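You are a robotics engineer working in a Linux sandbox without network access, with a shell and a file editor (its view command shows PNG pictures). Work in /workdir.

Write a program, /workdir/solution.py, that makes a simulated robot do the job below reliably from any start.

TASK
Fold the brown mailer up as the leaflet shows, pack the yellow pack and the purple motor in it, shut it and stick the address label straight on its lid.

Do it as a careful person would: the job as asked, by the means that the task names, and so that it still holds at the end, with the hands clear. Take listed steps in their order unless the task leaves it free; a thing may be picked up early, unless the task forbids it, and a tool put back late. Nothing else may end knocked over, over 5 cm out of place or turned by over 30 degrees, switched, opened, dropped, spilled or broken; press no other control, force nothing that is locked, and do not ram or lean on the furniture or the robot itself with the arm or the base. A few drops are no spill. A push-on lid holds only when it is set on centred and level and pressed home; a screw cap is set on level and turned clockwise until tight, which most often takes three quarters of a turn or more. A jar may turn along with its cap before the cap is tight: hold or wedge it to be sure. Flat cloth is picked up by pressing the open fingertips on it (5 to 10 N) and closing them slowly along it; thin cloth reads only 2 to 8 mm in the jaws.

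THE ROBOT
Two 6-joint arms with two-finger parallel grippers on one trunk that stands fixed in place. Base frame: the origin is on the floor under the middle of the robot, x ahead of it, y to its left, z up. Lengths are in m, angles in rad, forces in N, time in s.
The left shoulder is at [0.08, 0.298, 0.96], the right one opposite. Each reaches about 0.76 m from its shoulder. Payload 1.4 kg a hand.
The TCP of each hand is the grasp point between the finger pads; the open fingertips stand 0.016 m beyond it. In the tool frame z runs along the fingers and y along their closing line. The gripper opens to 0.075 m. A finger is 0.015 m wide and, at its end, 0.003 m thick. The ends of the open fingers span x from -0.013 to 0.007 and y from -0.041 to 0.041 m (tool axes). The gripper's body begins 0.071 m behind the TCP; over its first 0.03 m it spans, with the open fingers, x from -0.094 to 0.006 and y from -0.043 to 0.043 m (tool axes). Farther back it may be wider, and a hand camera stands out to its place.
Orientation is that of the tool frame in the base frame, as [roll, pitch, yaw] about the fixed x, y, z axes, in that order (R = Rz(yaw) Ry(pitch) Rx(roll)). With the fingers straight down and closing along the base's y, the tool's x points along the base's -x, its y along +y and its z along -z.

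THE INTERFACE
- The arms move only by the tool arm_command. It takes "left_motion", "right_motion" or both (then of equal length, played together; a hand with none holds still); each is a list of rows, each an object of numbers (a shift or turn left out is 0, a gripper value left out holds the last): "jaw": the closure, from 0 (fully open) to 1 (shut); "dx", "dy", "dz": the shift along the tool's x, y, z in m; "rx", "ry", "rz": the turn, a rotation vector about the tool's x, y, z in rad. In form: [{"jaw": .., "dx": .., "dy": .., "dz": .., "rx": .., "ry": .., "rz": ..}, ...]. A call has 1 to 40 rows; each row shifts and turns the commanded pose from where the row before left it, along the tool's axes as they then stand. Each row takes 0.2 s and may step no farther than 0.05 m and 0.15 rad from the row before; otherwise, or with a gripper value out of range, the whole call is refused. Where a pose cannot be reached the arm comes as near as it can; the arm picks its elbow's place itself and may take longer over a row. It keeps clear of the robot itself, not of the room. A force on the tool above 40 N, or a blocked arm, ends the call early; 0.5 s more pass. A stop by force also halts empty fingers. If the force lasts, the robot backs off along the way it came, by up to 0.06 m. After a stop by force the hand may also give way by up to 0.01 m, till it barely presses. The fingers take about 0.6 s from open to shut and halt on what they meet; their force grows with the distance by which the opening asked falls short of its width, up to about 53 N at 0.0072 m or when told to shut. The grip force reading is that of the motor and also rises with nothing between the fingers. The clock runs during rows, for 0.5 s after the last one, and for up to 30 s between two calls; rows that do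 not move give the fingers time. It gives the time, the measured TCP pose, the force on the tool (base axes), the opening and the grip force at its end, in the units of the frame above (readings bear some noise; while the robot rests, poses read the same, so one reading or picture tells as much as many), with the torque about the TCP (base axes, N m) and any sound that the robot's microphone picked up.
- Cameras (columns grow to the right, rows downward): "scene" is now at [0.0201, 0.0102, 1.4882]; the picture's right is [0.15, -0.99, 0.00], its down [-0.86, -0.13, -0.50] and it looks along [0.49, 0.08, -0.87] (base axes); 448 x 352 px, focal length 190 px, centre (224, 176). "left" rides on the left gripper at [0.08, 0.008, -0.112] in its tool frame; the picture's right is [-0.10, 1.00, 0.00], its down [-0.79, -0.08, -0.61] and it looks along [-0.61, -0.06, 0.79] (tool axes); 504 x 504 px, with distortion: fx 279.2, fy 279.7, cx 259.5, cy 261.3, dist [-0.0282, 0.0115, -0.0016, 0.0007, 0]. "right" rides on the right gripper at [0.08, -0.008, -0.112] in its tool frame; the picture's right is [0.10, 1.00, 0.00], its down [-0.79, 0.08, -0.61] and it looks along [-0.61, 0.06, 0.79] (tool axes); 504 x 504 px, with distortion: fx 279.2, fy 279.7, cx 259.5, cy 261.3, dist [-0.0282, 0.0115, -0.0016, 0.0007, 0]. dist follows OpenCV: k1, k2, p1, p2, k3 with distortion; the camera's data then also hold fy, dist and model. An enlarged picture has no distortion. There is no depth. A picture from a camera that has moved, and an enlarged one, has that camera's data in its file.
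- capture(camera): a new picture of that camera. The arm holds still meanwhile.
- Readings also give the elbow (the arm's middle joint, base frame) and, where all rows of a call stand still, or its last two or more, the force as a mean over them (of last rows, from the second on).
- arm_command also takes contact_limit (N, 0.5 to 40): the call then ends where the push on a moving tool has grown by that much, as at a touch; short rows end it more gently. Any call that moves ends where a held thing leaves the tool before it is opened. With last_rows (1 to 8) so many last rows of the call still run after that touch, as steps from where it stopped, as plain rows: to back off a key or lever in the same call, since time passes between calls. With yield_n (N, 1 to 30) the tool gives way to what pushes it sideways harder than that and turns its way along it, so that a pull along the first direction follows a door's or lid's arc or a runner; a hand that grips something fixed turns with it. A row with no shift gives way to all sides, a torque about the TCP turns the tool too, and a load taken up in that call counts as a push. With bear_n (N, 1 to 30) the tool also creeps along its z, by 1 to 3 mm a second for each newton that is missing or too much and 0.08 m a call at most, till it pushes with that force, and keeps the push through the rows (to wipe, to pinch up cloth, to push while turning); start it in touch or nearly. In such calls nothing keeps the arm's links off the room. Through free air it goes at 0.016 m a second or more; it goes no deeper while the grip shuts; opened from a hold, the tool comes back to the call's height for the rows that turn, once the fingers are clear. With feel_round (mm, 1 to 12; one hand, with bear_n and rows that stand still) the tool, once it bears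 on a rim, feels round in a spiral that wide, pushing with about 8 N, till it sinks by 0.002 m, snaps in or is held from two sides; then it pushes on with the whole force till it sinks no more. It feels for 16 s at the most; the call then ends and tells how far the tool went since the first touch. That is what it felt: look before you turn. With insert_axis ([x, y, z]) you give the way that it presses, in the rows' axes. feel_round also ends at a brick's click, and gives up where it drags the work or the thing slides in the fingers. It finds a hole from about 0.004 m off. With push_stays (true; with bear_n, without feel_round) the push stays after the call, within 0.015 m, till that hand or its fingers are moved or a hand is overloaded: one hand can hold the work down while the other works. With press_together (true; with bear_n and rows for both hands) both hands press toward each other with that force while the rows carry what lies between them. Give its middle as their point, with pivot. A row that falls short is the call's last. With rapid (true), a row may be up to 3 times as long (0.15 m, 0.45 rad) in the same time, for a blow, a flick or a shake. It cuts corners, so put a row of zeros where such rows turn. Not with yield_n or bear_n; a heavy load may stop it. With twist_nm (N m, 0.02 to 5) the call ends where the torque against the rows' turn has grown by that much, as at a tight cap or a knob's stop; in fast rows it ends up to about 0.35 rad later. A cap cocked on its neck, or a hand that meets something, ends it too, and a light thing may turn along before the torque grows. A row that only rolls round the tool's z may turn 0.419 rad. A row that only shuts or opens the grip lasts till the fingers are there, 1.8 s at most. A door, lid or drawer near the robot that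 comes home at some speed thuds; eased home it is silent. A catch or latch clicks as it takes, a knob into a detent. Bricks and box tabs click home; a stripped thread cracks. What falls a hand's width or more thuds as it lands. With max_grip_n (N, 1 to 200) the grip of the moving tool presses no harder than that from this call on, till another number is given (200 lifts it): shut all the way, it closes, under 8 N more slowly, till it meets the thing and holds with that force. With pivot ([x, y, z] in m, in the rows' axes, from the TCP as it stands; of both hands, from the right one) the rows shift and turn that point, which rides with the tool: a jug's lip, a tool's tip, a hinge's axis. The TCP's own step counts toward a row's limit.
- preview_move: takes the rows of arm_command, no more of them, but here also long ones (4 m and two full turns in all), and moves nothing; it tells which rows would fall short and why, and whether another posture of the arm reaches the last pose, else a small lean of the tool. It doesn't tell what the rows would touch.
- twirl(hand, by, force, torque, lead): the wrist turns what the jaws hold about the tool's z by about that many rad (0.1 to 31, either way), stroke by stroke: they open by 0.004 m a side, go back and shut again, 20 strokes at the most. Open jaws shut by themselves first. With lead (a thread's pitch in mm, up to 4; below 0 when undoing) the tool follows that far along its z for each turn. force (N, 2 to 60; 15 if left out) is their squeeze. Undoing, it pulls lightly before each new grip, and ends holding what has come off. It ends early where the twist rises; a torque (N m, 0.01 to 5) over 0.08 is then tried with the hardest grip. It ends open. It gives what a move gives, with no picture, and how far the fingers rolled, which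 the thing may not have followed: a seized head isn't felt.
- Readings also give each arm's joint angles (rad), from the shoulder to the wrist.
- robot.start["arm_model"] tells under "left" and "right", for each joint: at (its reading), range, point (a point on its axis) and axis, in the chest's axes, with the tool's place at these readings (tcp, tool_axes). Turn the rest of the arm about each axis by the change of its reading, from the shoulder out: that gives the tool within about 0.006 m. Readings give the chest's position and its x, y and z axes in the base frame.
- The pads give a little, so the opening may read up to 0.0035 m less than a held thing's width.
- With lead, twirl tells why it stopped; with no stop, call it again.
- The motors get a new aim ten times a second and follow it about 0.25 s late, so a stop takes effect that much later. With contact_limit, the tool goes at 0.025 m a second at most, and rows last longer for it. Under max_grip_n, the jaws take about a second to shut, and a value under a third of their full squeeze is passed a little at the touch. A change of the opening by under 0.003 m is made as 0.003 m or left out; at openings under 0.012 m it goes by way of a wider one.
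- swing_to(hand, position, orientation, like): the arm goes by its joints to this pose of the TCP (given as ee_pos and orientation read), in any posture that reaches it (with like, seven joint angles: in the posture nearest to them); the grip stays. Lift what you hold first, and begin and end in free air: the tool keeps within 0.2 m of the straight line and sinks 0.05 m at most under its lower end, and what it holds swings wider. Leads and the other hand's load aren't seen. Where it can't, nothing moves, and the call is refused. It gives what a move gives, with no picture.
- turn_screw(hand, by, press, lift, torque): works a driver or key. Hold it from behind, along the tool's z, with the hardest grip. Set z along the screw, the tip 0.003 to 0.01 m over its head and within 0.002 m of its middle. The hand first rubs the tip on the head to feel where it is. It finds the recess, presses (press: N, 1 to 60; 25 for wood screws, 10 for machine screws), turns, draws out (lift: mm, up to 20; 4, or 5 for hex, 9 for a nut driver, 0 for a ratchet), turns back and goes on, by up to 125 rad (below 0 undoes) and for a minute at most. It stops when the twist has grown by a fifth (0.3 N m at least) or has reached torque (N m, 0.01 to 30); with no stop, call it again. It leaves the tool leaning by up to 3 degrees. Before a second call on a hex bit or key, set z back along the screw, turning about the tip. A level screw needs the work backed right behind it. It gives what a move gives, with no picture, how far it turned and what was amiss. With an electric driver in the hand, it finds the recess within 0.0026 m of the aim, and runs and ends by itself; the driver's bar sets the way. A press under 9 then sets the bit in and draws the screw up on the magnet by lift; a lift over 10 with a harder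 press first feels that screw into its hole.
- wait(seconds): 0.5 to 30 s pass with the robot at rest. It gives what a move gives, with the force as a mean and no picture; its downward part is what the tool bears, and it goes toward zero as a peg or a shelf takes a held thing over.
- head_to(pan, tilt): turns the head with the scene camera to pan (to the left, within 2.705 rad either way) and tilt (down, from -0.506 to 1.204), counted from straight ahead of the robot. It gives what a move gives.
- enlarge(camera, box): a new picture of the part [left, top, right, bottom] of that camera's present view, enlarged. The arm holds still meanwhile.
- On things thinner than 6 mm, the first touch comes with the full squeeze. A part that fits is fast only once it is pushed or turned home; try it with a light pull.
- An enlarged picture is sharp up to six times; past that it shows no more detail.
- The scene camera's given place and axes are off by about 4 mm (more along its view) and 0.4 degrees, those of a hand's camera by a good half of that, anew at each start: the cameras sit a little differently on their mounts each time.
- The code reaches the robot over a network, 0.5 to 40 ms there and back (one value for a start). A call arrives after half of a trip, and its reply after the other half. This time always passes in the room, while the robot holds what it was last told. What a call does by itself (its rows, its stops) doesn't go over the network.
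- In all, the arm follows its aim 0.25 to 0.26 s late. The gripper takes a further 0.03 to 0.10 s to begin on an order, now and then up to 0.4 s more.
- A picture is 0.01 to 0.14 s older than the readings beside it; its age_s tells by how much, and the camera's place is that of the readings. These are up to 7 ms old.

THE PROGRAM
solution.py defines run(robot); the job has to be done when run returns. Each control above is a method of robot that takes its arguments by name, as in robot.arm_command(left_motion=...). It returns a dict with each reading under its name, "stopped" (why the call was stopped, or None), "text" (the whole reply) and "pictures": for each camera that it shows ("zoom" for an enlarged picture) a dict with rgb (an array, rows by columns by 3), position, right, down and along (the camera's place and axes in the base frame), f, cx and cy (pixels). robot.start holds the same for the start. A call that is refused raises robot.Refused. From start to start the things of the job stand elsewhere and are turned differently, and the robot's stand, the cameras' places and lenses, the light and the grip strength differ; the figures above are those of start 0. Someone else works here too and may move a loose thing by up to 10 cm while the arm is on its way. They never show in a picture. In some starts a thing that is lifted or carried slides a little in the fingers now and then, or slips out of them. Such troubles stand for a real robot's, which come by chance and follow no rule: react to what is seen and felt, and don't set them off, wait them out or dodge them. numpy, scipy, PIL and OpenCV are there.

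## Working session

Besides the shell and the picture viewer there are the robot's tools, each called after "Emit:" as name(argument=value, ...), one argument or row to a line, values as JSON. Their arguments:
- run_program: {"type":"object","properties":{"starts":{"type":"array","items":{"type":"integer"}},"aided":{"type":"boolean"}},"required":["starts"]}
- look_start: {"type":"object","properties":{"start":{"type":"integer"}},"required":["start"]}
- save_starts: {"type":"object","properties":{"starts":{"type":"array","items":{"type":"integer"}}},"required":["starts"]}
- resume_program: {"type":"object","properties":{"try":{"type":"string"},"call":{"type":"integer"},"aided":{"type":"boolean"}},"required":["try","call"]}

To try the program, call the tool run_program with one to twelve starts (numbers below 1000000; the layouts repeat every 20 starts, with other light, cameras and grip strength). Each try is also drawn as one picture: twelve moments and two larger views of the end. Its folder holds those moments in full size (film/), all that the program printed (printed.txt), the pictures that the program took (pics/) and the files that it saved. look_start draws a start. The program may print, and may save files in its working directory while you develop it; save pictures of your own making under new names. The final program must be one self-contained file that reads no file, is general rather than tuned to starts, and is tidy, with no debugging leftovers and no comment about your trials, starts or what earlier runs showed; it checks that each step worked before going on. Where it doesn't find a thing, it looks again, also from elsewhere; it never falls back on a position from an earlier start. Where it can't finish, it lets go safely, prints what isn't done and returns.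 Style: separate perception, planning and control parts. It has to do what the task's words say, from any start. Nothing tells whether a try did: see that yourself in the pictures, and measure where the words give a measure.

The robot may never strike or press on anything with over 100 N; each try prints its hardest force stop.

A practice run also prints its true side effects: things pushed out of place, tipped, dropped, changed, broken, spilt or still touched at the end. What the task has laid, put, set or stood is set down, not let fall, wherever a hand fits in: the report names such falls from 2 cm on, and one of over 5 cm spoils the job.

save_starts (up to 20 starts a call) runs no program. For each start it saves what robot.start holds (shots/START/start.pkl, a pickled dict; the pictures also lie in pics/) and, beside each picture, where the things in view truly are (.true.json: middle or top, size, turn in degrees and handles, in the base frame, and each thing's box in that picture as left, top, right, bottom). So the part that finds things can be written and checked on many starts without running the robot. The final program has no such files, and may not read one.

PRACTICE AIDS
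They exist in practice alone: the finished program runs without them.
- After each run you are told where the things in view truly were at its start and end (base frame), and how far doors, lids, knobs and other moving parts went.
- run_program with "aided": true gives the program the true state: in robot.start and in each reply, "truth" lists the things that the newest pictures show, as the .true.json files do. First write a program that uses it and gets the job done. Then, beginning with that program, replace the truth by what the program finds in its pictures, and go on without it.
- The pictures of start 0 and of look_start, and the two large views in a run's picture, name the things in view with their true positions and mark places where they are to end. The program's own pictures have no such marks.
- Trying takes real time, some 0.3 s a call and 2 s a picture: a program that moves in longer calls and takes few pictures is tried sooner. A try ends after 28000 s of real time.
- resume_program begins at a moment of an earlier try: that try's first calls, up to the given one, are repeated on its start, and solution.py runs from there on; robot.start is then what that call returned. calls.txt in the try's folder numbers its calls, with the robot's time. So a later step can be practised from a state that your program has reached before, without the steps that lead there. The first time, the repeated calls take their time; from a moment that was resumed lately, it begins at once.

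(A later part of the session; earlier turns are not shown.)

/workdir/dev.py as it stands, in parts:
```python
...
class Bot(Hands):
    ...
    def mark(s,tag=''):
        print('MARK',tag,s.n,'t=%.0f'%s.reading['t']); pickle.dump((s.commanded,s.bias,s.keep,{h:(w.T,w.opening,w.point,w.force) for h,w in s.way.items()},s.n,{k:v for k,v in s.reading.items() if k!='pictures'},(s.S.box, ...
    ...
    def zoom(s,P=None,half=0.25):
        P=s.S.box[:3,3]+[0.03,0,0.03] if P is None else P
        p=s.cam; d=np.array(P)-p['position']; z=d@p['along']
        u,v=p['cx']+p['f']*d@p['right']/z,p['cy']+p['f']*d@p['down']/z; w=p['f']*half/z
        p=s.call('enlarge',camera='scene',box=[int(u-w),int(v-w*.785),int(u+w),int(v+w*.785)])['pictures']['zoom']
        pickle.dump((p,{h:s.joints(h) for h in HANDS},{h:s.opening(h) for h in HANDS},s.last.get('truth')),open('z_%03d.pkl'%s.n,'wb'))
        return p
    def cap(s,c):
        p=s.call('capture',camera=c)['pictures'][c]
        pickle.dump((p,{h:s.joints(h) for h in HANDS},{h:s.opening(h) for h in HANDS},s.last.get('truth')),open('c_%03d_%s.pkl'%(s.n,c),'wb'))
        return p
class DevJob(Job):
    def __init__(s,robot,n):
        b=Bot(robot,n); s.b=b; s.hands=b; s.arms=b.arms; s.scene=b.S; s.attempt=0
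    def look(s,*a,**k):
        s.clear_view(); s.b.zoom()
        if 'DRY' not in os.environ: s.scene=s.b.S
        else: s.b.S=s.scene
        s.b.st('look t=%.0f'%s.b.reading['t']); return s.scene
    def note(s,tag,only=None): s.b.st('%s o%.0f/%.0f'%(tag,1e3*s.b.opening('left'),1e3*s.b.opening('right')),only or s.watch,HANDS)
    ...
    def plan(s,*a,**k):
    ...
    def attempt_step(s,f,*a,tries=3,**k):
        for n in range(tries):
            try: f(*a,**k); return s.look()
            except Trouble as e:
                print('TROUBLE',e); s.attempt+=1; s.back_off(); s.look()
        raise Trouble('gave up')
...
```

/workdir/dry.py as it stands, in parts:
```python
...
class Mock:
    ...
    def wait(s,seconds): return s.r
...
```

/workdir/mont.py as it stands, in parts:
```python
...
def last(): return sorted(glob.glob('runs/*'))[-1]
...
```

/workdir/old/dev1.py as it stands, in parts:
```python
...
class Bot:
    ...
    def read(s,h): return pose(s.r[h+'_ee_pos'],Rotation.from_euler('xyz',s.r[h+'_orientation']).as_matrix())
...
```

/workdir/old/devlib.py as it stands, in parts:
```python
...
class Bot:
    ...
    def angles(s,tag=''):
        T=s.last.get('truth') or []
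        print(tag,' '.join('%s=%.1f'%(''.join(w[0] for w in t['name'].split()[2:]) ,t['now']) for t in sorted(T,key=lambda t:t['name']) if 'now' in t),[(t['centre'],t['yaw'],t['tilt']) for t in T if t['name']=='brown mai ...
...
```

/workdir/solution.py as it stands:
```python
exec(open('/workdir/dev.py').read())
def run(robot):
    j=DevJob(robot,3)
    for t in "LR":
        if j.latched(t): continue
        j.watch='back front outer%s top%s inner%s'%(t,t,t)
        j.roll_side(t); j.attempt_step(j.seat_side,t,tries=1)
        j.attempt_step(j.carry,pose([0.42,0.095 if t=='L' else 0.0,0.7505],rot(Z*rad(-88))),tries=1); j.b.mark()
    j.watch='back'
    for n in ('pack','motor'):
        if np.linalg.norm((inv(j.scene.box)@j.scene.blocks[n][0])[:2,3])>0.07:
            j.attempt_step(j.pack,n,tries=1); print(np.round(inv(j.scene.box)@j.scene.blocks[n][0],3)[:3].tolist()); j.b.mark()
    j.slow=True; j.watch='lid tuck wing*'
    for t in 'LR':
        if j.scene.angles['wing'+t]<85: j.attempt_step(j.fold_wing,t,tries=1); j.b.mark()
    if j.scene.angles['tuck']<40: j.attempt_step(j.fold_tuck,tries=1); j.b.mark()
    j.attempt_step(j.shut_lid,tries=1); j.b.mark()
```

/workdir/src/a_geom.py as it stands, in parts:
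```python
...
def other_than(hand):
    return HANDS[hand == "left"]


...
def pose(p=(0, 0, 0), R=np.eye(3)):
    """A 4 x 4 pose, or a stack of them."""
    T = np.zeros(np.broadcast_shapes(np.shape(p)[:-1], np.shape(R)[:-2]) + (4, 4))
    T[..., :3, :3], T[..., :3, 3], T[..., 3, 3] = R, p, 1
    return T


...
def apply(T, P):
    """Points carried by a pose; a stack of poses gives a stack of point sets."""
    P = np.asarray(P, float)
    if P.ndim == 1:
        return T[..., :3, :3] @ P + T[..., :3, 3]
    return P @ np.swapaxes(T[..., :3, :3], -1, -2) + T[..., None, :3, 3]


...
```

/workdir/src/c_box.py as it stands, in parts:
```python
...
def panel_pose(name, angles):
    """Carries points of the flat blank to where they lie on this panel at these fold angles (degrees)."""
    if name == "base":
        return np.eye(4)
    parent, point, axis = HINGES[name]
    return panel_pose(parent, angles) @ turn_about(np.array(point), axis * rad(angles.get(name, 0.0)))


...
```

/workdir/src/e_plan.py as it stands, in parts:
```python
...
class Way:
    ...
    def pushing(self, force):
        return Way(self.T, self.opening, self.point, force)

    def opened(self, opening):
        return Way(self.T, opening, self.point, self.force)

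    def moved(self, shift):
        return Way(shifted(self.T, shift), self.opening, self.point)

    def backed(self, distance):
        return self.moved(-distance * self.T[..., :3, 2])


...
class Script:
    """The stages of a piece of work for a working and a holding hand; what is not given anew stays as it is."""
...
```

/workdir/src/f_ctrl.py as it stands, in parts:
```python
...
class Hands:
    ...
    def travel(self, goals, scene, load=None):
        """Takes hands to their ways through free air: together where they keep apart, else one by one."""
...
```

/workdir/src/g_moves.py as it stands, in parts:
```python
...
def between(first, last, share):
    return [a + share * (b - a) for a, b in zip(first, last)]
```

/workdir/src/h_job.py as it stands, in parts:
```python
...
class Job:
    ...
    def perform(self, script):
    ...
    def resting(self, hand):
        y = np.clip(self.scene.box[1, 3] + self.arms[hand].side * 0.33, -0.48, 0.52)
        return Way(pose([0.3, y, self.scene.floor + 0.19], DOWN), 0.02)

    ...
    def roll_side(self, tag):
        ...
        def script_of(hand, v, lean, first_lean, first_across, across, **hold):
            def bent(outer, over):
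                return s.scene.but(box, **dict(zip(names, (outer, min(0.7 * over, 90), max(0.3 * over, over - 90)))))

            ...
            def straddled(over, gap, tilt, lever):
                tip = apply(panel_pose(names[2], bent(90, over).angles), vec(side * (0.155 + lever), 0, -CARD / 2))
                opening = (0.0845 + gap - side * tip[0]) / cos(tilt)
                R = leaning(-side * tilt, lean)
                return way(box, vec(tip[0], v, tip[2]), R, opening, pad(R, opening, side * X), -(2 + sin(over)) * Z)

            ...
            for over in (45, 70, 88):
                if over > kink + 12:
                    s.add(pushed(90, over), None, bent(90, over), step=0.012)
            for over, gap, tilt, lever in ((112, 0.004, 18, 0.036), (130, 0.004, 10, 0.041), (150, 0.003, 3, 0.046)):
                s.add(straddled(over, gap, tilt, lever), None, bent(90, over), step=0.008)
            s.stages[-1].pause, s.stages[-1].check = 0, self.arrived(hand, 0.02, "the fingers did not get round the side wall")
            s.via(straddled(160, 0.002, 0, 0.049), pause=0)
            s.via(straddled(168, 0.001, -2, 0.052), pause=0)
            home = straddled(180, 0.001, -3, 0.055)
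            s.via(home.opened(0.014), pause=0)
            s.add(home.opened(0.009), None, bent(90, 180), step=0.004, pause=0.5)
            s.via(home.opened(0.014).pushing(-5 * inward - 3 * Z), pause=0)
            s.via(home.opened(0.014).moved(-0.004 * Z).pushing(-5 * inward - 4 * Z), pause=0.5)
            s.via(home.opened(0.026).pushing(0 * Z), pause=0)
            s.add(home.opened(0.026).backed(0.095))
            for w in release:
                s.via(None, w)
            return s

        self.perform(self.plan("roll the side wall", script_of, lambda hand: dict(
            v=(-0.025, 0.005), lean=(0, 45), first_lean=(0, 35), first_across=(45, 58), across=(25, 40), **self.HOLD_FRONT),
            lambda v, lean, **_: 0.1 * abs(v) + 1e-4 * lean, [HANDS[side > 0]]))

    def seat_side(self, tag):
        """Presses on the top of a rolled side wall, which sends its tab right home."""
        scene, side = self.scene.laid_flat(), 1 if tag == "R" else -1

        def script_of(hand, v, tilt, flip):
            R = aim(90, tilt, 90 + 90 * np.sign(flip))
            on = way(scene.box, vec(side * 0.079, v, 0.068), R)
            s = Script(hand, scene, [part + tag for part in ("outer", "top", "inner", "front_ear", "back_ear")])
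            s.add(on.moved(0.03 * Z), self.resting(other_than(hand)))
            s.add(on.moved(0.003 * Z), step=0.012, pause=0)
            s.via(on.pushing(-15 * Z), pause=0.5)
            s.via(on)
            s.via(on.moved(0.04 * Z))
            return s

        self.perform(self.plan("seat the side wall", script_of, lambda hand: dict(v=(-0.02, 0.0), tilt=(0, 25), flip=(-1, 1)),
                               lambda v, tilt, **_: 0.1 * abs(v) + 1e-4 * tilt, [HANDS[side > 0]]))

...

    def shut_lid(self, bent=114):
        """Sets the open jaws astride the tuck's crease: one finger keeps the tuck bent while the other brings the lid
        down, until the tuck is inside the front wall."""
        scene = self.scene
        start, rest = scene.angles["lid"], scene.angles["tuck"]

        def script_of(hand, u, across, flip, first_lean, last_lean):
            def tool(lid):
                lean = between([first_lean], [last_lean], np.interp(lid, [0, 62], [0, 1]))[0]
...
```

```bash
cd /workdir && cat runs/066_start3/printed.txt | cut -c1-260; ls runs/066_start3 | head -30
```

```text
/workdir/runs/062_start3/mark_3_319.00.pkl 319.0
plan roll the side wall left v=0.000154 lean=30.5 first_lean=11.8 first_across=56 across=31.7 hold_u=0.0461 hold_skew=34.5 hold_flip=-0.983 room 11 cost 6 8.1s
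1 o12/30 back=87 front=85 innerL=0 outerL=0 topL=-0 | 411 -11 -92.0 t0 l err[1, -1, 0] F[0, -1, 0] r err[2, -3, 1] F[1, 0, 0]
2 o12/3 back=86 front=84 innerL=0 outerL=0 topL=-0 | 410 -10 -92.0 t0 l err[1, -1, 0] F[1, -1, 1] r err[1, -1, 2] F[0, 2, 0]
3 o12/3 back=86 front=87 innerL=0 outerL=0 topL=-0 | 410 -11 -92.0 t0 l err[1, -1, 0] F[1, -1, 0] r err[0, -1, 2] F[1, -3, 13]
7 o12/3 back=86 front=88 innerL=7 outerL=19 topL=8 | 409 -11 -92.0 t1 l err[1, 0, 1] F[-2, 2, -2] r err[2, -2, 2] F[2, -2, 5]
8 o12/3 back=86 front=88 innerL=8 outerL=20 topL=8 | 409 -11 -92.0 t0 l err[2, 0, 1] F[-2, 0, -1] r err[0, -1, 3] F[0, 0, 15]
18 o36/3 back=86 front=88 innerL=51 outerL=89 topL=97 | 409 -12 -92.0 t0 l err[3, -1, 1] F[0, -1, 2] r err[1, -2, 2] F[1, -1, 15]
19 o28/3 back=86 front=88 innerL=62 outerL=89 topL=97 | 409 -12 -93.0 t0 l err[4, -2, 0] F[1, 0, 1] r err[1, -2, 2] F[2, -1, 13]
20 o22/3 back=86 front=88 innerL=93 outerL=89 topL=77 | 409 -12 -93.0 t0 l err[1, -2, 3] F[1, -1, 2] r err[2, -1, 2] F[0, -1, 15]
TEXT arm_command ['stopped in row 1 (left hand): the held thing left the tool; the commanded pose is now the measured one']
21 o14/3 back=86 front=88 innerL=107 outerL=90 topL=69 | 409 -12 -93.0 t0 l err[3, 0, 5] F[0, -2, 3] r err[1, -1, 3] F[2, 0, 16]
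22 o9/3 back=86 front=88 innerL=111 outerL=90 topL=69 | 410 -12 -93.0 t0 l err[1, 0, 5] F[-2, -2, 7] r err[1, -1, 3] F[0, 0, 17]
23 o15/3 back=86 front=88 innerL=109 outerL=90 topL=70 | 410 -12 -93.0 t0 l err[0, -1, 1] F[3, 0, 3] r err[1, -1, 3] F[1, -2, 15]
24 o15/3 back=86 front=88 innerL=109 outerL=90 topL=69 | 409 -12 -93.0 t0 l err[0, -1, -1] F[3, -1, 4] r err[1, -1, 3] F[0, 0, 15]
25 o26/3 back=86 front=88 innerL=109 outerL=90 topL=70 | 409 -12 -93.0 t0 l err[-1, -1, -3] F[1, 1, -1] r err[1, -1, 3] F[1, -1, 17]
30 o26/30 back=85 front=88 innerL=108 outerL=90 topL=70 | 410 -12 -93.0 t0 l err[0, 0, -3] F[0, 1, -1] r err[2, -3, -4] F[0, -1, 0]
plan seat the side wall left v=0 tilt=6.23 flip=0.771 room 18 cost 1 0.9s
1 o0/20 back=85 front=88 innerL=108 outerL=90 topL=70 | 410 -12 -93.0 t0 l err[1, 0, 2] F[1, 0, 1] r err[0, -2, -1] F[0, 0, 0]
2 o0/20 back=85 front=88 innerL=108 outerL=90 topL=71 | 410 -12 -93.0 t0 l err[1, -1, 1] F[0, -1, 14] r err[0, -2, -1] F[-1, 0, 1]
4 o0/20 back=85 front=88 innerL=108 outerL=90 topL=70 | 410 -12 -93.0 t0 l err[2, -2, -5] F[-1, -2, -2] r err[0, -2, -1] F[1, 0, -1]
look t=372 back=85 beL=90 beR=87 front=88 feL=90 feR=93 innerL=108 outerL=90 topL=70 | 410 -12 -93.0 t0
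plan move the mailer left u=0.028 skew=-0.0227 flip=0.639 room 19 cost 1 5.8s
1 o30/20 back=85 front=88 innerL=108 outerL=90 topL=70 | 410 -12 -93.0 t0 l err[0, -1, 1] F[-1, 0, 0] r err[0, -3, -1] F[0, 0, -1]
2 o3/20 back=85 front=88 innerL=108 outerL=90 topL=70 | 410 -13 -93.0 t0 l err[0, 0, 1] F[0, 1, 1] r err[0, -3, -1] F[-1, -1, 0]
7 o3/20 back=85 front=87 innerL=108 outerL=90 topL=70 | 418 91 -88.0 t1 l err[1, -2, 3] F[1, 0, 0] r err[0, -3, -1] F[0, 0, -1]
9 o30/20 back=85 front=87 innerL=108 outerL=90 topL=70 | 418 91 -88.0 t0 l err[0, -2, -4] F[-1, 0, -2] r err[0, -3, -1] F[0, 0, 0]
look t=392 back=85 beL=90 beR=87 front=87 feL=90 feR=93 innerL=108 outerL=90 topL=70 | 418 91 -88.0 t0
MARK  157 t=392
plan roll the side wall right v=0.00373 lean=30.4 first_lean=0 first_across=45.4 across=36.8 hold_u=0.0489 hold_skew=-25.2 hold_flip=0.936 room 3 cost 23 8.9s
1 o30/12 back=85 front=87 innerR=1 outerR=0 topR=1 | 418 91 -88.0 t0 l err[-1, 0, 0] F[0, -2, 0] r err[3, -4, -2] F[0, -1, 1]
2 o3/12 back=85 front=87 innerR=1 outerR=0 topR=1 | 418 92 -88.0 t0 l err[0, 1, 1] F[-1, 1, 0] r err[3, -4, -2] F[-1, -1, 1]
3 o3/12 back=85 front=87 innerR=1 outerR=0 topR=1 | 418 92 -88.0 t0 l err[1, 0, 0] F[-3, -1, 13] r err[3, -4, -2] F[0, 0, -1]
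7 o3/11 back=85 front=89 innerR=8 outerR=19 topR=8 | 415 95 -88.0 t0 l err[-2, -2, 1] F[-2, -3, 5] r err[-1, -5, -2] F[1, -2, 0]
8 o3/11 back=85 front=89 innerR=8 outerR=19 topR=9 | 415 95 -88.0 t0 l err[-2, -1, 1] F[0, 0, 14] r err[-1, -4, -1] F[1, 0, 0]
18 o3/36 back=85 front=89 innerR=57 outerR=89 topR=96 | 415 95 -88.0 t0 l err[-2, -1, 1] F[1, 0, 12] r err[-3, -3, -3] F[0, -1, 2]
19 o3/29 back=85 front=89 innerR=66 outerR=89 topR=96 | 415 95 -88.0 t0 l err[-2, -1, 1] F[1, -1, 14] r err[-4, -4, -3] F[-1, 0, 2]
20 o3/22 back=85 front=89 innerR=83 outerR=90 topR=83 | 415 95 -88.0 t0 l err[-2, -1, 1] F[0, 0, 12] r err[-6, -4, 1] F[3, -3, 3]
TEXT arm_command ['stopped in row 1 (right hand): the held thing left the tool; the commanded pose is now the measured one']
21 o3/13 back=85 front=89 innerR=107 outerR=90 topR=69 | 415 95 -87.0 t0 l err[-1, -1, 0] F[0, 1, 15] r err[-6, -2, 5] F[0, 0, 4]
TEXT arm_command ['stopped in row 1 (right hand): the held thing left the tool; the commanded pose is now the measured one']
22 o3/9 back=85 front=89 innerR=112 outerR=90 topR=68 | 416 95 -87.0 t0 l err[-1, -1, 1] F[-1, -1, 13] r err[-4, -2, 4] F[2, -1, 4]
23 o3/14 back=85 front=89 innerR=108 outerR=90 topR=72 | 416 95 -87.0 t0 l err[-1, -1, 1] F[-1, 0, 15] r err[-1, -2, 0] F[-5, 0, 2]
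24 o3/14 back=85 front=88 innerR=101 outerR=90 topR=80 | 416 95 -87.0 t0 l err[-1, -2, 0] F[0, 0, 14] r err[-1, -3, -1] F[-5, 0, 3]
TEXT arm_command ['heard: click']
SOUND arm_command ['heard: click']
25 o3/25 back=85 front=88 innerR=97 outerR=90 topR=82 | 416 95 -87.0 t0 l err[-1, -2, 0] F[-2, -1, 14] r err[3, -4, -5] F[2, -2, 1]
30 o30/25 back=88 front=88 innerR=97 outerR=90 topR=82 | 409 109 -90.0 t7 l err[-1, -4, -5] F[0, 0, -1] r err[1, 0, -3] F[0, 1, -1]
plan seat the side wall right v=0 tilt=4.05 flip=-0.672 room 18 cost 0 1.1s
1 o21/0 back=89 front=88 innerR=97 outerR=90 topR=82 | 409 109 -90.0 t0 l err[2, 0, -1] F[0, 0, 0] r err[0, 2, 3] F[-4, 3, 0]
TEXT arm_command ['the right forearm leant on something, up to 11 N']
TEXT wait ['the right forearm leant on something, up to 11 N']
2 o21/0 back=89 front=88 innerR=97 outerR=90 topR=82 | 409 109 -90.0 t0 l err[2, 0, -1] F[0, -1, -1] r err[-8, 7, -6] F[4, -2, 10]
TEXT arm_command ['the right forearm leant on something, up to 7 N']
4 o21/0 back=89 front=88 innerR=97 outerR=90 topR=82 | 409 109 -90.0 t0 l err[2, 0, -1] F[0, -1, 0] r err[0, 1, -6] F[2, -2, -1]
look t=447 back=89 beL=88 beR=89 front=88 feL=88 feR=89 innerL=62 innerR=97 lid=-2 outerL=51 outerR=90 topL=51 topR=82 | 409 109 -90.0 t0
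plan move the mailer left u=-0.028 skew=-0.00385 flip=0.303 room 19 cost 1 6.2s
1 o30/20 back=89 front=88 innerR=97 outerR=89 topR=82 | 409 109 -90.0 t0 l err[0, -2, 0] F[-1, 0, 0] r err[1, -1, -1] F[0, -1, 0]
2 o2/20 back=89 front=88 innerR=97 outerR=89 topR=82 | 407 109 -90.0 t0 l err[-1, -1, -1] F[-1, 0, 1] r err[1, -1, -1] F[0, 0, 0]
7 o2/20 back=89 front=89 innerR=97 outerR=89 topR=82 | 418 1 -88.0 t0 l err[-2, -3, -1] F[-3, -1, 1] r err[1, -1, -1] F[1, -1, -1]
9 o30/20 back=89 front=89 innerR=97 outerR=89 topR=82 | 418 1 -89.0 t0 l err[-3, -2, -6] F[-1, 0, -1] r err[1, -1, -1] F[0, -1, 0]
look t=468 back=89 beL=88 beR=89 front=89 feL=88 feR=89 innerL=62 innerR=97 outerL=51 outerR=90 topL=51 topR=82 | 418 1 -89.0 t0
MARK  192 t=468
plan move the pack left quarter=3.09 tilt=33 lean=-0.000121 turn=0 about=-0.25 room 3 cost 16 3.3s
1 o69/20 back=89 | 418 1 -89.0 t0 l err[-1, -2, -1] F[0, -1, 2] r err[1, 1, 1] F[1, 0, 1]
2 o39/20 back=89 | 418 1 -89.0 t0 l err[-1, -1, 0] F[-1, 0, 1] r err[1, 1, 1] F[0, 0, 1]
3 o39/20 back=89 | 418 1 -89.0 t0 l err[0, -5, -7] F[-1, -1, -1] r err[1, 1, 1] F[0, 1, 0]
4 o39/20 back=89 | 418 1 -89.0 t0 l err[-2, -3, -5] F[0, 0, 0] r err[1, 1, 1] F[-1, 1, 0]
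6 o39/20 back=89 | 418 1 -89.0 t0 l err[-3, -4, -1] F[0, 0, 5] r err[1, 1, 1] F[0, 1, 0]
7 o46/20 back=89 | 418 1 -89.0 t0 l err[-1, -3, -2] F[2, 1, -1] r err[1, 1, 1] F[1, 1, 0]
10 o49/20 back=89 | 418 1 -89.0 t0 l err[0, -2, -7] F[0, 0, 0] r err[1, 1, 1] F[0, 1, 0]
look t=494 back=89 beL=88 beR=89 front=89 feL=88 feR=89 innerL=62 innerR=97 outerL=51 outerR=90 topL=51 topR=82 | 418 1 -89.0 t0
[[-0.105, -0.995, 0.0, 0.034], [0.995, -0.105, 0.0, 0.004], [0.0, 0.0, 1.0, 0.015]]
MARK  204 t=494
plan move the motor left quarter=2.52 tilt=-0.893 lean=2.72 turn=-14.9 about=0.248 room 3 cost 27 2.6s
1 o54/20 back=89 | 418 1 -89.0 t0 l err[-1, -1, 0] F[0, 5, -1] r err[1, 1, 1] F[0, 1, 0]
2 o26/20 back=89 | 418 1 -89.0 t0 l err[-1, 0, 0] F[-1, 0, 0] r err[1, 1, 1] F[1, 0, 1]
3 o26/20 back=89 | 418 1 -89.0 t0 l err[-2, -3, -4] F[-1, -4, -1] r err[1, 1, 1] F[0, 2, 0]
4 o26/20 back=89 | 418 1 -89.0 t0 l err[3, -2, -3] F[0, 0, -1] r err[1, 1, 1] F[0, 0, 0]
6 o26/20 back=89 | 418 1 -89.0 t0 l err[-3, -3, 0] F[-2, -1, 2] r err[1, 1, 1] F[1, 1, 0]
7 o32/20 back=89 | 417 1 -89.0 t0 l err[-1, -2, 1] F[-1, -1, 1] r err[1, 1, 1] F[0, 1, 0]
9 o32/20 back=89 | 417 1 -89.0 t0 l err[0, -2, -7] F[-3, -2, 0] r err[1, 1, 1] F[-1, 1, 0]
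look t=523 back=89 beL=88 beR=89 front=88 feL=88 feR=89 innerL=62 innerR=97 lid=-2 outerL=50 outerR=90 topL=51 topR=82 | 417 1 -89.0 t0
[[0.97, 0.242, 0.0, -0.029], [-0.242, 0.97, 0.0, 0.003], [0.0, 0.0, 1.0, 0.02]]
MARK  216 t=523
plan fold the wingL left hold_u=0.049 hold_skew=13.4 hold_flip=-0.821 heading=24.3 tilt=36.7 roll=-41.6 last_heading=44.2 last_tilt=70.8 last_roll=-43 turn_at=106 v=0.15 room 17 cost 1 5.7s
1 o0/30 lid=-2 tuck=1 wingL=0 wingR=-0 | 417 1 -89.0 t0 l err[0, -3, -2] F[-1, -1, 0] r err[0, 0, 2] F[0, 1, 1]
2 o0/3 lid=-1 tuck=1 wingL=0 wingR=-0 | 417 1 -89.0 t0 l err[0, -3, -2] F[0, -1, 1] r err[0, -1, 2] F[1, 0, 1]
3 o0/3 lid=-1 tuck=1 wingL=0 wingR=-0 | 417 0 -89.0 t0 l err[0, -3, -2] F[0, 0, 1] r err[0, 0, 2] F[1, -1, 14]
4 o0/3 lid=-1 tuck=1 wingL=0 wingR=-0 | 416 0 -89.0 t0 l err[0, -3, -1] F[-1, 1, 0] r err[0, 0, 2] F[0, -1, 12]
5 o0/3 lid=4 tuck=1 wingL=14 wingR=-0 | 416 1 -89.0 t3 l err[3, -8, -4] F[1, 4, 1] r err[1, 0, 2] F[1, 1, 15]
6 o0/3 lid=2 tuck=1 wingL=32 wingR=-0 | 415 1 -89.0 t3 l err[3, -3, -2] F[-1, 5, -1] r err[1, 0, 2] F[1, 0, 14]
7 o0/3 lid=2 tuck=1 wingL=56 wingR=-0 | 415 1 -89.0 t3 l err[1, -1, -1] F[-1, 2, 0] r err[1, 0, 2] F[1, 0, 14]
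8 o0/3 lid=2 tuck=1 wingL=85 wingR=-0 | 415 1 -89.0 t0 l err[0, 0, 0] F[-2, 2, 0] r err[1, 0, 2] F[1, 0, 15]
9 o0/3 lid=-1 tuck=1 wingL=119 wingR=-0 | 415 1 -89.0 t0 l err[2, 0, 3] F[-2, -2, 2] r err[1, 0, 2] F[-1, 0, 13]
10 o0/3 lid=-3 tuck=1 wingL=141 wingR=-0 | 415 0 -89.0 t0 l err[-2, 2, -1] F[-1, -2, 1] r err[1, 0, 2] F[-1, -1, 14]
11 o0/3 lid=-4 tuck=1 wingL=168 wingR=-0 | 415 0 -89.0 t0 l err[-3, 4, -1] F[-1, -1, 0] r err[1, 0, 2] F[-1, 0, 14]
16 o0/3 lid=-2 tuck=1 wingL=102 wingR=-0 | 415 0 -89.0 t0 l err[0, -1, -4] F[1, 3, -2] r err[0, -1, 2] F[2, -1, 15]
20 o0/30 lid=-2 tuck=1 wingL=102 wingR=-0 | 415 0 -89.0 t0 l err[0, -1, -3] F[1, 1, -1] r err[2, -1, -4] F[0, 0, -1]
look t=561 back=88 beL=88 beR=89 front=89 feL=88 feR=89 innerL=64 innerR=97 lid=-2 outerL=43 outerR=90 topL=50 topR=82 wingL=102 | 415 0 -89.0 t0
MARK  234 t=561
plan fold the wingR right hold_u=0.0409 hold_skew=-21.6 hold_flip=0.435 heading=158 tilt=49.3 roll=-56.6 last_heading=147 last_tilt=64.1 last_roll=-17 turn_at=88.1 v=0.15 room 11 cost 14 5.9s
1 o30/0 lid=-2 tuck=1 wingL=102 wingR=-0 | 415 0 -89.0 t0 l err[0, -2, 0] F[-1, 0, 0] r err[1, -1, 1] F[0, -1, 0]
2 o3/0 lid=-2 tuck=1 wingL=102 wingR=-0 | 415 0 -89.0 t0 l err[0, -1, -1] F[0, 1, 1] r err[1, -1, 1] F[0, -1, 0]
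3 o3/0 lid=-1 tuck=1 wingL=102 wingR=-0 | 414 0 -89.0 t0 l err[0, -2, -2] F[-2, 0, 11] r err[1, -1, 1] F[1, -1, 0]
4 o3/0 lid=-1 tuck=1 wingL=102 wingR=-0 | 414 0 -89.0 t0 l err[0, -1, -1] F[0, -1, 10] r err[3, -1, 0] F[0, -5, 0]
5 o3/0 lid=3 tuck=1 wingL=101 wingR=11 | 414 1 -89.0 t1 l err[0, -2, -2] F[-1, 0, 14] r err[-1, -13, -8] F[0, 0, -1]
6 o3/0 lid=2 tuck=1 wingL=101 wingR=33 | 414 1 -89.0 t2 l err[0, -2, -2] F[0, 0, 13] r err[0, -7, -6] F[1, 3, 0]
7 o3/0 lid=1 tuck=1 wingL=101 wingR=59 | 414 1 -89.0 t2 l err[-1, -2, -2] F[-1, 0, 13] r err[-1, -6, -3] F[1, 4, 0]
8 o3/0 lid=1 tuck=1 wingL=101 wingR=84 | 414 1 -89.0 t0 l err[0, -1, -1] F[0, 1, 14] r err[-1, 0, -2] F[3, 3, -2]
9 o3/0 lid=-2 tuck=1 wingL=101 wingR=118 | 414 1 -89.0 t0 l err[0, -1, -1] F[0, -2, 13] r err[-2, 3, 2] F[2, 0, 0]
10 o3/0 lid=-4 tuck=1 wingL=101 wingR=146 | 414 1 -89.0 t0 l err[0, -1, -1] F[0, 0, 13] r err[-1, 5, 5] F[1, 0, 0]
11 o3/0 lid=-4 tuck=1 wingL=101 wingR=171 | 414 1 -89.0 t0 l err[0, -1, -1] F[-1, -1, 12] r err[5, 6, 1] F[1, -3, 0]
16 o3/0 lid=-1 tuck=1 wingL=100 wingR=102 | 414 1 -89.0 t0 l err[-1, -1, -1] F[-1, 0, 12] r err[1, 1, -2] F[0, 2, 0]
20 o30/0 lid=-1 tuck=1 wingL=100 wingR=102 | 414 1 -89.0 t0 l err[-2, -3, -4] F[0, -1, -1] r err[1, 1, -2] F[0, 1, -1]
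look t=600 back=88 beL=88 beR=89 front=89 feL=88 feR=90 innerL=63 innerR=97 outerL=43 outerR=90 topL=50 topR=82 wingL=100 wingR=102 | 414 1 -89.0 t0
MARK  252 t=600
plan fold the tuck flap right u=0.04 slant=60 flip=-0.934 reach=0.025 room 3 cost 13 9.7s
1 o20/30 lid=-1 tuck=-0 wingL=100 wingR=102 | 414 1 -89.0 t0 l err[2, 0, -1] F[0, 0, -1] r err[2, 1, 2] F[1, 2, 1]
2 o20/2 lid=-2 tuck=1 wingL=100 wingR=102 | 414 1 -89.0 t0 l err[2, 0, -1] F[0, -1, 0] r err[2, 1, 2] F[1, 1, 1]
3 o20/2 lid=-2 tuck=1 wingL=100 wingR=102 | 414 1 -89.0 t0 l err[2, 0, -1] F[0, 1, 0] r err[1, 0, 2] F[2, 1, 6]
4 o20/2 lid=1 tuck=14 wingL=100 wingR=102 | 414 1 -89.0 t0 l err[2, 0, -1] F[1, 0, 0] r err[1, -4, 3] F[1, 2, 6]
5 o20/2 lid=2 tuck=35 wingL=100 wingR=102 | 414 1 -89.0 t2 l err[2, 0, -1] F[0, -1, 0] r err[1, -1, 2] F[0, 0, 6]
6 o20/2 lid=2 tuck=53 wingL=100 wingR=102 | 413 1 -88.0 t2 l err[2, 0, -1] F[1, 0, -1] r err[0, -3, 1] F[3, -2, 7]
7 o20/2 lid=2 tuck=70 wingL=100 wingR=102 | 413 1 -88.0 t2 l err[2, 0, -1] F[0, 1, -1] r err[1, -5, 1] F[0, -2, 6]
8 o20/2 lid=2 tuck=89 wingL=100 wingR=102 | 414 0 -88.0 t1 l err[2, 0, -1] F[-1, 0, 0] r err[0, -6, 0] F[1, -1, 5]
11 o20/30 lid=-1 tuck=52 wingL=100 wingR=102 | 413 1 -89.0 t0 l err[2, 0, -1] F[1, 0, -1] r err[1, 2, -3] F[0, 0, 0]
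look t=636 back=89 beL=88 beR=89 front=89 feL=88 feR=90 innerL=63 innerR=97 outerL=43 outerR=90 topL=50 topR=82 tuck=52 wingL=100 wingR=102 | 413 1 -89.0 t0
MARK  266 t=636
plan shut the lid left u=-1.08e-06 across=15.8 flip=0.333 first_lean=15 last_lean=17.9 room 18 cost 5 7.3s
1 o60/20 lid=0 tuck=54 wingL=100 wingR=102 | 413 1 -89.0 t0 l err[-1, 0, -2] F[-1, -2, -1] r err[1, -1, 1] F[0, 0, -1]
2 o42/20 lid=15 tuck=96 wingL=100 wingR=102 | 413 1 -89.0 t0 l err[-1, -4, -1] F[2, 2, 6] r err[1, -1, 1] F[0, 0, -1]
3 o39/20 lid=36 tuck=106 wingL=100 wingR=102 | 413 1 -89.0 t0 l err[-2, -15, -6] F[2, -1, 5] r err[1, -1, 1] F[1, 0, -1]
4 o39/20 lid=52 tuck=98 wingL=100 wingR=102 | 413 1 -89.0 t0 l err[-2, -18, -12] F[1, -1, 2] r err[1, -1, 1] F[0, 0, -1]
5 o42/20 lid=56 tuck=95 wingL=100 wingR=102 | 413 1 -89.0 t0 l err[-4, -16, -8] F[1, -2, 4] r err[1, -1, 1] F[-1, 0, 0]
6 o48/20 lid=65 tuck=88 wingL=100 wingR=102 | 413 1 -89.0 t0 l err[-4, -16, -6] F[0, -2, 4] r err[1, -1, 1] F[0, 0, 0]
7 o54/20 lid=76 tuck=77 wingL=100 wingR=102 | 414 1 -89.0 t0 l err[-4, -17, -6] F[1, -2, 4] r err[1, -1, 1] F[0, -1, -1]
8 o75/20 lid=76 tuck=68 wingL=100 wingR=102 | 414 1 -89.0 t0 l err[-2, -3, -9] F[1, 1, 1] r err[1, -1, 1] F[0, -1, 0]
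9 o75/20 lid=76 tuck=63 wingL=100 wingR=102 | 414 1 -89.0 t0 l err[0, 8, 1] F[2, 4, 4] r err[1, -1, 1] F[0, 0, 0]
10 o75/20 lid=76 tuck=67 wingL=100 wingR=102 | 414 1 -89.0 t0 l err[1, 17, 10] F[0, 4, 9] r err[1, -1, 1] F[0, 1, -1]
12 o75/20 lid=47 tuck=57 wingL=100 wingR=102 | 414 1 -89.0 t0 l err[-2, 0, -5] F[0, 0, -1] r err[1, -1, 1] F[0, -1, 0]
look t=666 back=91 beL=88 beR=90 front=89 feL=88 feR=90 innerL=62 innerR=97 lid=43 outerL=41 outerR=90 topL=50 topR=82 tuck=57 wingL=100 wingR=101 | 415 6 -92.0 t0
MARK  281 t=666
calls.txt
film.png
mark_3_391.80.pkl
mark_3_467.50.pkl
mark_3_494.00.pkl
mark_3_523.40.pkl
mark_3_561.10.pkl
mark_3_599.90.pkl
mark_3_636.50.pkl
mark_3_666.10.pkl
printed.txt
solution.py
z_149.pkl
z_157.pkl
z_184.pkl
z_192.pkl
z_204.pkl
z_216.pkl
z_234.pkl
z_252.pkl
z_266.pkl
z_281.pkl
```

View /workdir/runs/066_start3/film.png

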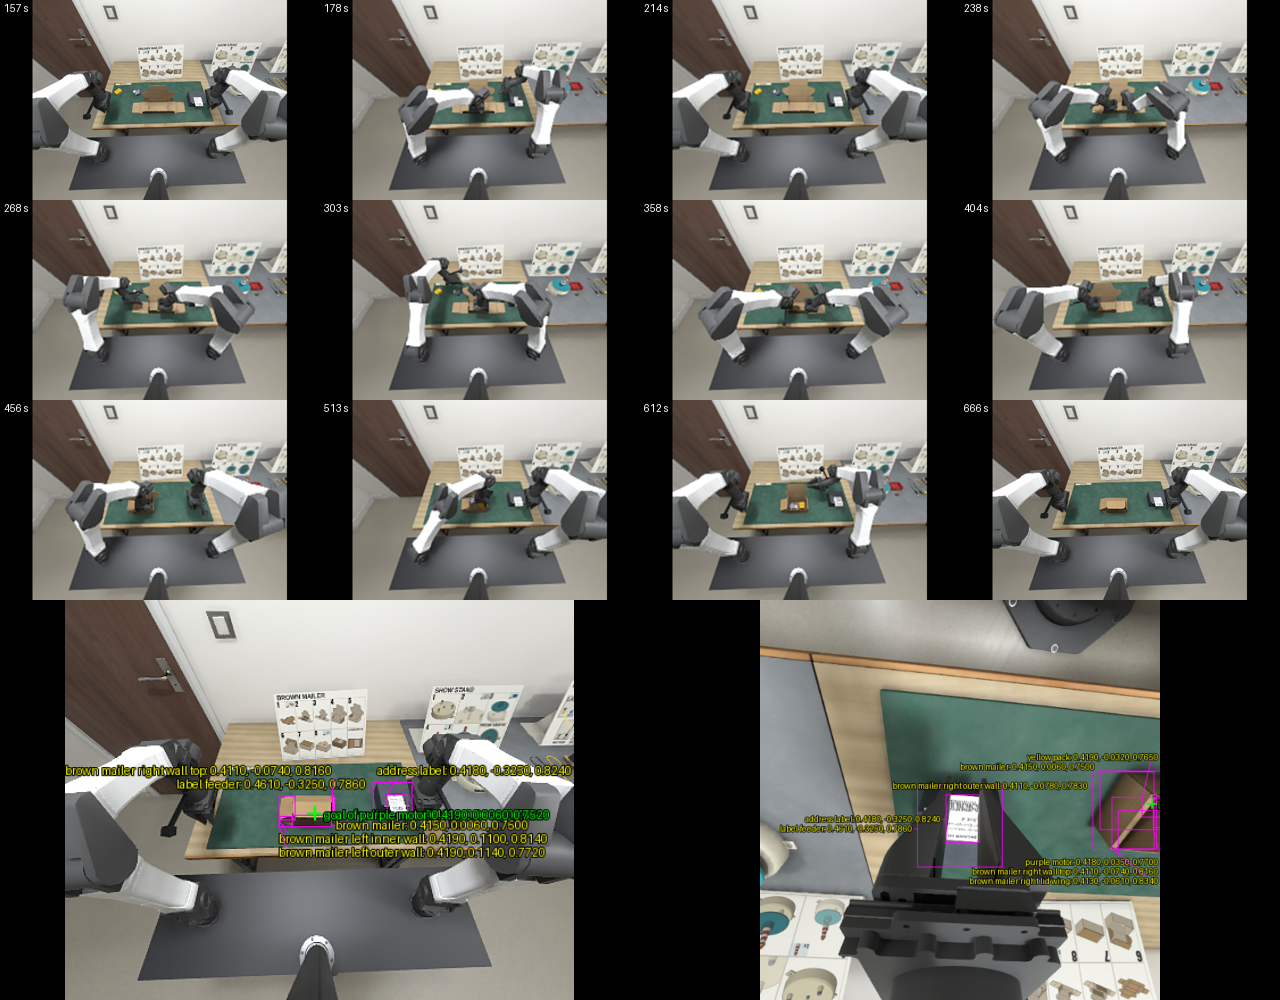

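```bash
cd /workdir && cat runs/064_start3/printed.txt | cut -c1-220 | head -60; cat runs/064_start3/solution.py; cat mont.py; cat /tmp/t.py
```

```text
/workdir/runs/063_start3/mark_3_403.00.pkl 403.0
plan roll the side wall right v=-0.00034 lean=29.2 first_lean=0.408 first_across=46 across=29.5 hold_u=0.049 hold_skew=-25.2 hold_flip=0.951 room 4 cost 19 8.6s
1 o30/12 back=85.4 front=88.5 innerR=1.1 outerR=0.1 topR=1.1 | 418 93 -88.0 t0 l err[0, 2, 0] F[0, 0, 0] r err[-2, -2, -3] F[0, -1, 1]
2 o3/12 back=85.3 front=88.4 innerR=1.1 outerR=0.1 topR=1.1 | 418 93 -88.0 t0 l err[-1, 1, 0] F[0, -1, 1] r err[-2, -2, -3] F[0, -1, 1]
3 o3/12 back=85.3 front=88.4 innerR=1.1 outerR=0.1 topR=1.1 | 418 93 -88.0 t1 l err[0, 1, 0] F[2, 1, 14] r err[-2, -2, -3] F[0, -2, 0]
7 o3/11 back=85.3 front=88.7 innerR=7.5 outerR=19.8 topR=8.3 | 416 96 -88.0 t0 l err[-2, -2, 0] F[-1, -2, 4] r err[-1, -1, -1] F[-1, 2, -2]
8 o3/12 back=85.3 front=88.7 innerR=7.8 outerR=20.0 topR=8.5 | 416 96 -88.0 t0 l err[-1, -1, 0] F[0, 1, 13] r err[-1, -2, -2] F[0, -1, -2]
18 o3/36 back=85.6 front=88.7 innerR=54.3 outerR=88.9 topR=97.1 | 416 96 -88.0 t0 l err[-2, -1, 0] F[0, 0, 14] r err[-3, -2, -3] F[1, -1, 2]
19 o3/29 back=85.6 front=88.7 innerR=63.1 outerR=89.1 topR=97.2 | 416 96 -88.0 t0 l err[-2, -1, 0] F[0, 1, 14] r err[-4, -3, -3] F[2, -2, 1]
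TEXT arm_command ['stopped in row 1 (right hand): the held thing left the tool; the commanded pose is now the measured one']
20 o3/22 back=85.7 front=88.4 innerR=90.7 outerR=89.1 topR=78.7 | 416 94 -88.0 t0 l err[-1, -1, 0] F[-2, -1, 12] r err[-2, -4, -2] F[-3, 2, 0]
21 o3/15 back=85.7 front=88.3 innerR=105.5 outerR=90.4 topR=69.4 | 416 94 -88.0 t0 l err[-1, -1, 0] F[-1, -1, 14] r err[-4, -2, 1] F[0, -1, 2]
TEXT arm_command ['stopped in row 1 (right hand): the held thing left the tool; the commanded pose is now the measured one']
22 o3/10 back=85.6 front=88.1 innerR=109.9 outerR=90.3 topR=70.2 | 417 94 -88.0 t0 l err[-1, 0, -1] F[1, 0, 14] r err[-1, -2, 0] F[0, 0, 1]
23 o3/13 back=85.6 front=88.1 innerR=104.7 outerR=89.8 topR=75.5 | 417 94 -88.0 t0 l err[-1, 0, -1] F[1, 1, 12] r err[1, -2, -2] F[-3, 0, 0]
24 o3/13 back=85.6 front=88.1 innerR=104.6 outerR=89.8 topR=75.7 | 417 94 -88.0 t0 l err[0, 0, -1] F[3, 1, 13] r err[3, -3, -3] F[-5, 0, 0]
25 o3/13 back=85.6 front=88.0 innerR=104.4 outerR=89.8 topR=75.8 | 417 93 -88.0 t0 l err[0, 0, -1] F[0, 1, 12] r err[3, -4, -2] F[-9, -1, 1]
26 o3/13 back=85.6 front=88.0 innerR=102.5 outerR=89.7 topR=77.1 | 417 93 -88.0 t0 l err[0, 0, -1] F[0, 1, 13] r err[1, -4, -5] F[-3, 2, 0]
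27 o3/9 back=85.6 front=87.7 innerR=102.8 outerR=90.4 topR=77.6 | 417 94 -87.0 t0 l err[-1, -1, -5] F[0, 0, 8] r err[-1, -3, -5] F[1, 0, 1]
28 o3/9 back=85.6 front=87.6 innerR=102.8 outerR=90.4 topR=77.5 | 417 94 -87.0 t0 l err[-2, -1, -5] F[1, 0, 10] r err[-1, -3, -5] F[1, 0, 0]
29 o2/9 back=85.6 front=87.4 innerR=103.0 outerR=90.4 topR=77.4 | 417 94 -87.0 t0 l err[-2, -1, -5] F[0, 1, 12] r err[-2, -3, -5] F[1, 1, 0]
30 o2/14 back=85.6 front=87.6 innerR=102.0 outerR=89.7 topR=77.2 | 416 94 -88.0 t0 l err[-2, -1, -6] F[2, 0, 9] r err[-1, -4, -5] F[0, 0, -1]
31 o2/26 back=85.6 front=87.6 innerR=101.8 outerR=89.7 topR=77.4 | 416 94 -88.0 t0 l err[-3, -2, -6] F[2, 0, 10] r err[1, -2, -5] F[2, -1, 0]
36 o30/26 back=85.4 front=85.9 innerR=101.8 outerR=89.7 topR=77.4 | 423 96 -92.0 t0 l err[-1, -3, -4] F[0, 0, -2] r err[3, 1, -4] F[0, -1, 0]
look t=465 back=85.4 beL=89.5 beR=89.4 front=86.0 feL=88.2 feR=89.4 innerL=62.6 innerR=101.8 outerL=51.4 outerR=89.7 topL=53.1 topR=77.4 | 423 96 -92.0 t0
MARK  206 t=465
 back=85.4 front=86.0 innerR=101.8 outerR=89.7 topR=77.4 | 423 96 -92.0 t0
exec(open('/workdir/dev.py').read())
def run(robot):
    j=DevJob(robot,3); j.b.fm='%s=%.1f'
    out=j.scene.box[:3,0]
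    def probe(s,home):
        for f in (3,6,9):
            s.via(home.opened(0.014).pushing(f*out),pause=1)
        s.via(home.opened(0.014),pause=0)
        for g in (8,16,30):
            s.via(home.opened(0.0),pause=1.5,grip=g)
        s.via(home.opened(0.014),pause=1,grip=200)
    j.probe=probe
    j.watch='back front outerR topR innerR'
    j.attempt_step(j.roll_side,'R',tries=1); j.b.mark(); j.b.wait(20); j.b.st('',j.watch)
import sys,glob,os
from PIL import Image,ImageDraw
def last(): return sorted(glob.glob('runs/*'))[-1]
def mont(fs,cols=3,w=640,out='v/a.png'):
    ims=[Image.open(f) for f in fs]
    h=int(w*max(i.size[1]/i.size[0] for i in ims))
    W=Image.new('RGB',(w*min(cols,len(fs)),h*((len(fs)+cols-1)//cols)))
    for j,(f,im) in enumerate(zip(fs,ims)):
        im=im.convert('RGB').resize((w,int(w*im.size[1]/im.size[0])),Image.LANCZOS)
        ImageDraw.Draw(im).text((3,3),os.path.basename(f),fill=(255,0,0))
        W.paste(im,((j%cols)*w,(j//cols)*h))
    W.save(out)
if __name__=='__main__':
    pat=sys.argv[1]; 
    fs=[]
    for p in pat.split(','):
        fs+=sorted(glob.glob(p if p.startswith(('runs','v/','shots')) else last()+'/'+p))
    cols=int(sys.argv[2]) if len(sys.argv)>2 else 3; w=int(sys.argv[3]) if len(sys.argv)>3 else 560
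    if len(sys.argv)>4: fs=eval('fs[%s]'%sys.argv[4])
    print(len(fs)); mont(fs,cols,w)
exec(open('/workdir/dev.py').read())
os.environ['WHY']='1'
class P(DevJob):
    def __init__(s,n,S):
        s.arms=cached_arms(n)[1]; s.scene=S; s.attempt=0
    def perform(s,script): s.scene=script.stages[-1].scene
S=start_scene(3); 
def at(x,y,yaw,**a): return S.but(pose([x,y,0.7505],rot(Z*rad(yaw))),**a)
ears=dict(front_earL=88,front_earR=88,back_earL=85,back_earR=85)
```

```bash
cd /workdir && python3 - <<'E'
import re
p='src/h_job.py'; s=open(p).read()
a=s.index("            home = straddled(180, 0.001, -3, 0.055)"); b=s.index("        self.perform(self.plan(\"roll the side wall\"")
s=s[:a]+'''            home = straddled(180, 0.001, -3, 0.05)
            s.via(home.opened(0.014), pause=0)
            s.add(home.opened(0.009), None, bent(90, 180), step=0.004, pause=0, check=lambda: self.stroke_home(hand, tag, home, inward))
            clear = home.opened(0.03).moved(0.01 * inward)
            s.via(clear, pause=0)
            s.add(clear.backed(0.095), pause=0)
            for w in release:
                s.via(None, w, pause=0)
            return s

'''+s[b:]
a=s.index("    def seat_side")
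s=s[:a]+'''    def stroke_home(self, hand, tag, home, inward):
        """The inner finger pushes the inner wall out over its slot and strokes it down, until the tab clicks."""
        self.hands.sounds.clear()
        top, low = home.opened(0.018), home.opened(0.018).moved(-0.006 * Z)
        for push in (6, 8, 10):
            self.hands.go(hand, top, top.pushing(-push * inward), low.pushing(-push * (inward + 0.6 * Z)), step=0.003)
            self.note("stroke")
            self.hands.go(hand, low.pushing(-4 * (inward + Z)))
            self.note("eased")
            if "click" in self.hands.sounds:
                self.clicked.add(tag)
                return
            self.hands.go(hand, low.moved(0.002 * inward), top.moved(0.002 * inward))

'''+s[a:]
a=s.index("    def shut_lid")
s=s[:a]+'''    def shut_lid(self, bent=117):
        """Sets the open jaws astride the tuck's crease: one finger keeps the tuck bent while the other brings the lid
        down, until the tuck is inside the front wall."""
        scene = self.scene
        start, rest = scene.angles["lid"], scene.angles["tuck"]

        def script_of(hand, u, across, flip, first_lean, last_lean):
            def tool(lean, opening, direction):
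                R = rot(vec(rad(lean), 0, 0)) @ aim(0, across, 90 + 90 * np.sign(flip))
                return R, opening, pad(R, opening, direction) + vec(TIP_HALF_WIDTH * np.clip(-7 * R[..., 2, 0], -1, 1), 0, 0)

            def astride(lid, tuck, load=1.0, lever=0.044):
                lean, then = first_lean + 0.9 * max(lid - 22, 0), scene.but(lid=lid, tuck=tuck)
                under, tip = panel_pose("lid", then.angles), apply(panel_pose("tuck", then.angles), vec(0, 0.216 + lever, -CARD / 2))
                reach = (apply(inv(under), tip)[2] + CARD / 2) / -dot(vec(0, cos(lean), sin(lean)), under[:3, 2])
                opening = np.clip(np.mean(reach), 0.03, FULL_OPENING) if tuck > 95 else 0.062
                return way(scene.box, tip + vec(u, 0, 0), *tool(lean, opening, Y), -load * 4.2 * under[:3, 1]), None, then

            def pressing(lid, v, force):
                lean, then = between([first_lean + 36], [last_lean], np.interp(lid, [66, 90], [0, 1]))[0], scene.but(lid=lid, tuck=100)
                under = panel_pose("lid", then.angles)
                return way(scene.box, apply(under, vec(u, v, -CARD / 2)), *tool(lean, 0.07, -Y), force * under[:3, 2]), None, then

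            s = Script(hand, scene, ["tuck", "lid", "wingL", "wingR", "front"])
            s.add(astride(start, rest - 10, 0, 0.05)[0].moved(0.03 * Z), self.resting(other_than(hand)))
            s.add(*astride(start, rest, 0, 0.05), step=0.01)
            s.add(*astride(start + 6, 92, 1, 0.046), step=0.01)
            for lid in (22, 34, 45, 54, 63):
                s.add(*astride(lid, bent), step=0.008)
            s.add(*pressing(66, 0.175, 3), step=0.008)
            s.add(*pressing(78, 0.18, 4), step=0.008)
            s.add(*pressing(90, 0.19, 5), step=0.008)
            s.add(*pressing(90, 0.19, 12), pause=5)
            s.via(pressing(90, 0.19, 0)[0], pause=0)
            s.via(pressing(90, 0.19, 0)[0].moved(0.07 * Z), None, scene.but(lid=90, tuck=90))
            return s

        self.perform(self.plan("shut the lid", script_of, lambda hand: dict(
            u=(-0.025, 0.025), across=(-35, 35), flip=(-1, 1), first_lean=(-12, 5), last_lean=(0, 20)),
            lambda u, across, first_lean, **_: 0.1 * abs(u) + 1e-4 * abs(across) + 2e-4 * abs(first_lean + 8)))
'''
open(p,'w').write(s)
p='dev.py'; s=open(p).read()
s=s.replace("s.scene=b.S; s.attempt=0","s.scene=b.S; s.attempt=0; s.clicked=set()")
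open(p,'w').write(s)
E
cat > solution.py <<'E'
exec(open('/workdir/dev.py').read())
def run(robot):
    j=DevJob(robot,3)
    if robot.start['t']>600:
        j.slow=True; j.watch='back front lid tuck wing*'
        j.attempt_step(j.shut_lid,tries=1); j.b.mark()
        F=j.scene.blocks['feeder'][0][:3,3]; j.b.zoom(F,0.1)
        for P,R in (([-0.12,0.0,0.07],aim(0,50,0)),([-0.03,0.1,0.07],aim(-90,35,-100)),([0.0,0.0,0.09],DOWN)):
            try: j.hands.travel({'right':Way(pose(F+P,R),0.075)},j.scene); j.b.cap('right')
            except Trouble as e: print(e)
        print([t for t in j.b.last.get('truth',[]) if 'label' in t['name']])
        j.b.wait(20); j.look()
        return
    for t in "LR":
        j.watch='back front outer%s top%s inner%s'%(t,t,t)
        j.attempt_step(j.roll_side,t,tries=1); j.attempt_step(j.seat_side,t,tries=1)
        j.watch='back'
        j.attempt_step(j.carry,pose([0.42,0.095 if t=='L' else 0.0,0.7505],rot(Z*rad(-88))),tries=1); j.b.mark()
E
python3 dry.py 3 runs/066_start3/mark_3_636.50.pkl; python3 dry.py 3 runs/062_start3/mark_3_319.00.pkl
```

```text
/workdir/runs/066_start3/mark_3_636.50.pkl 636.5
plan shut the lid left u=2.6e-07 across=35 flip=0.328 first_lean=-0.773 last_lean=4.55 room 17 cost 5 14.0s
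MARK  283 t=658
no free route for the right hand
[]
dry ok t=665
/workdir/runs/062_start3/mark_3_319.00.pkl 319.0
plan roll the side wall left v=-1.52e-05 lean=30.9 first_lean=12.4 first_across=56.7 across=31.6 hold_u=0.0459 hold_skew=35 hold_flip=-0.777 room 11 cost 6 16.6s
plan seat the side wall left v=0 tilt=6.23 flip=0.771 room 18 cost 1 1.8s
plan move the mailer left u=0.028 skew=-0.0227 flip=0.639 room 19 cost 1 12.3s
MARK  167 t=381
plan roll the side wall right v=-0.000116 lean=29.9 first_lean=1.19 first_across=45 across=25 hold_u=0.0498 hold_skew=-25.4 hold_flip=0.666 room 7 cost 14 18.3s
plan seat the side wall right v=0 tilt=5.24 flip=-1 room 18 cost 1 2.1s
plan move the mailer right u=0.028 skew=0.0348 flip=-0.58 room 19 cost 1 12.8s
MARK  211 t=444
dry ok t=444
```

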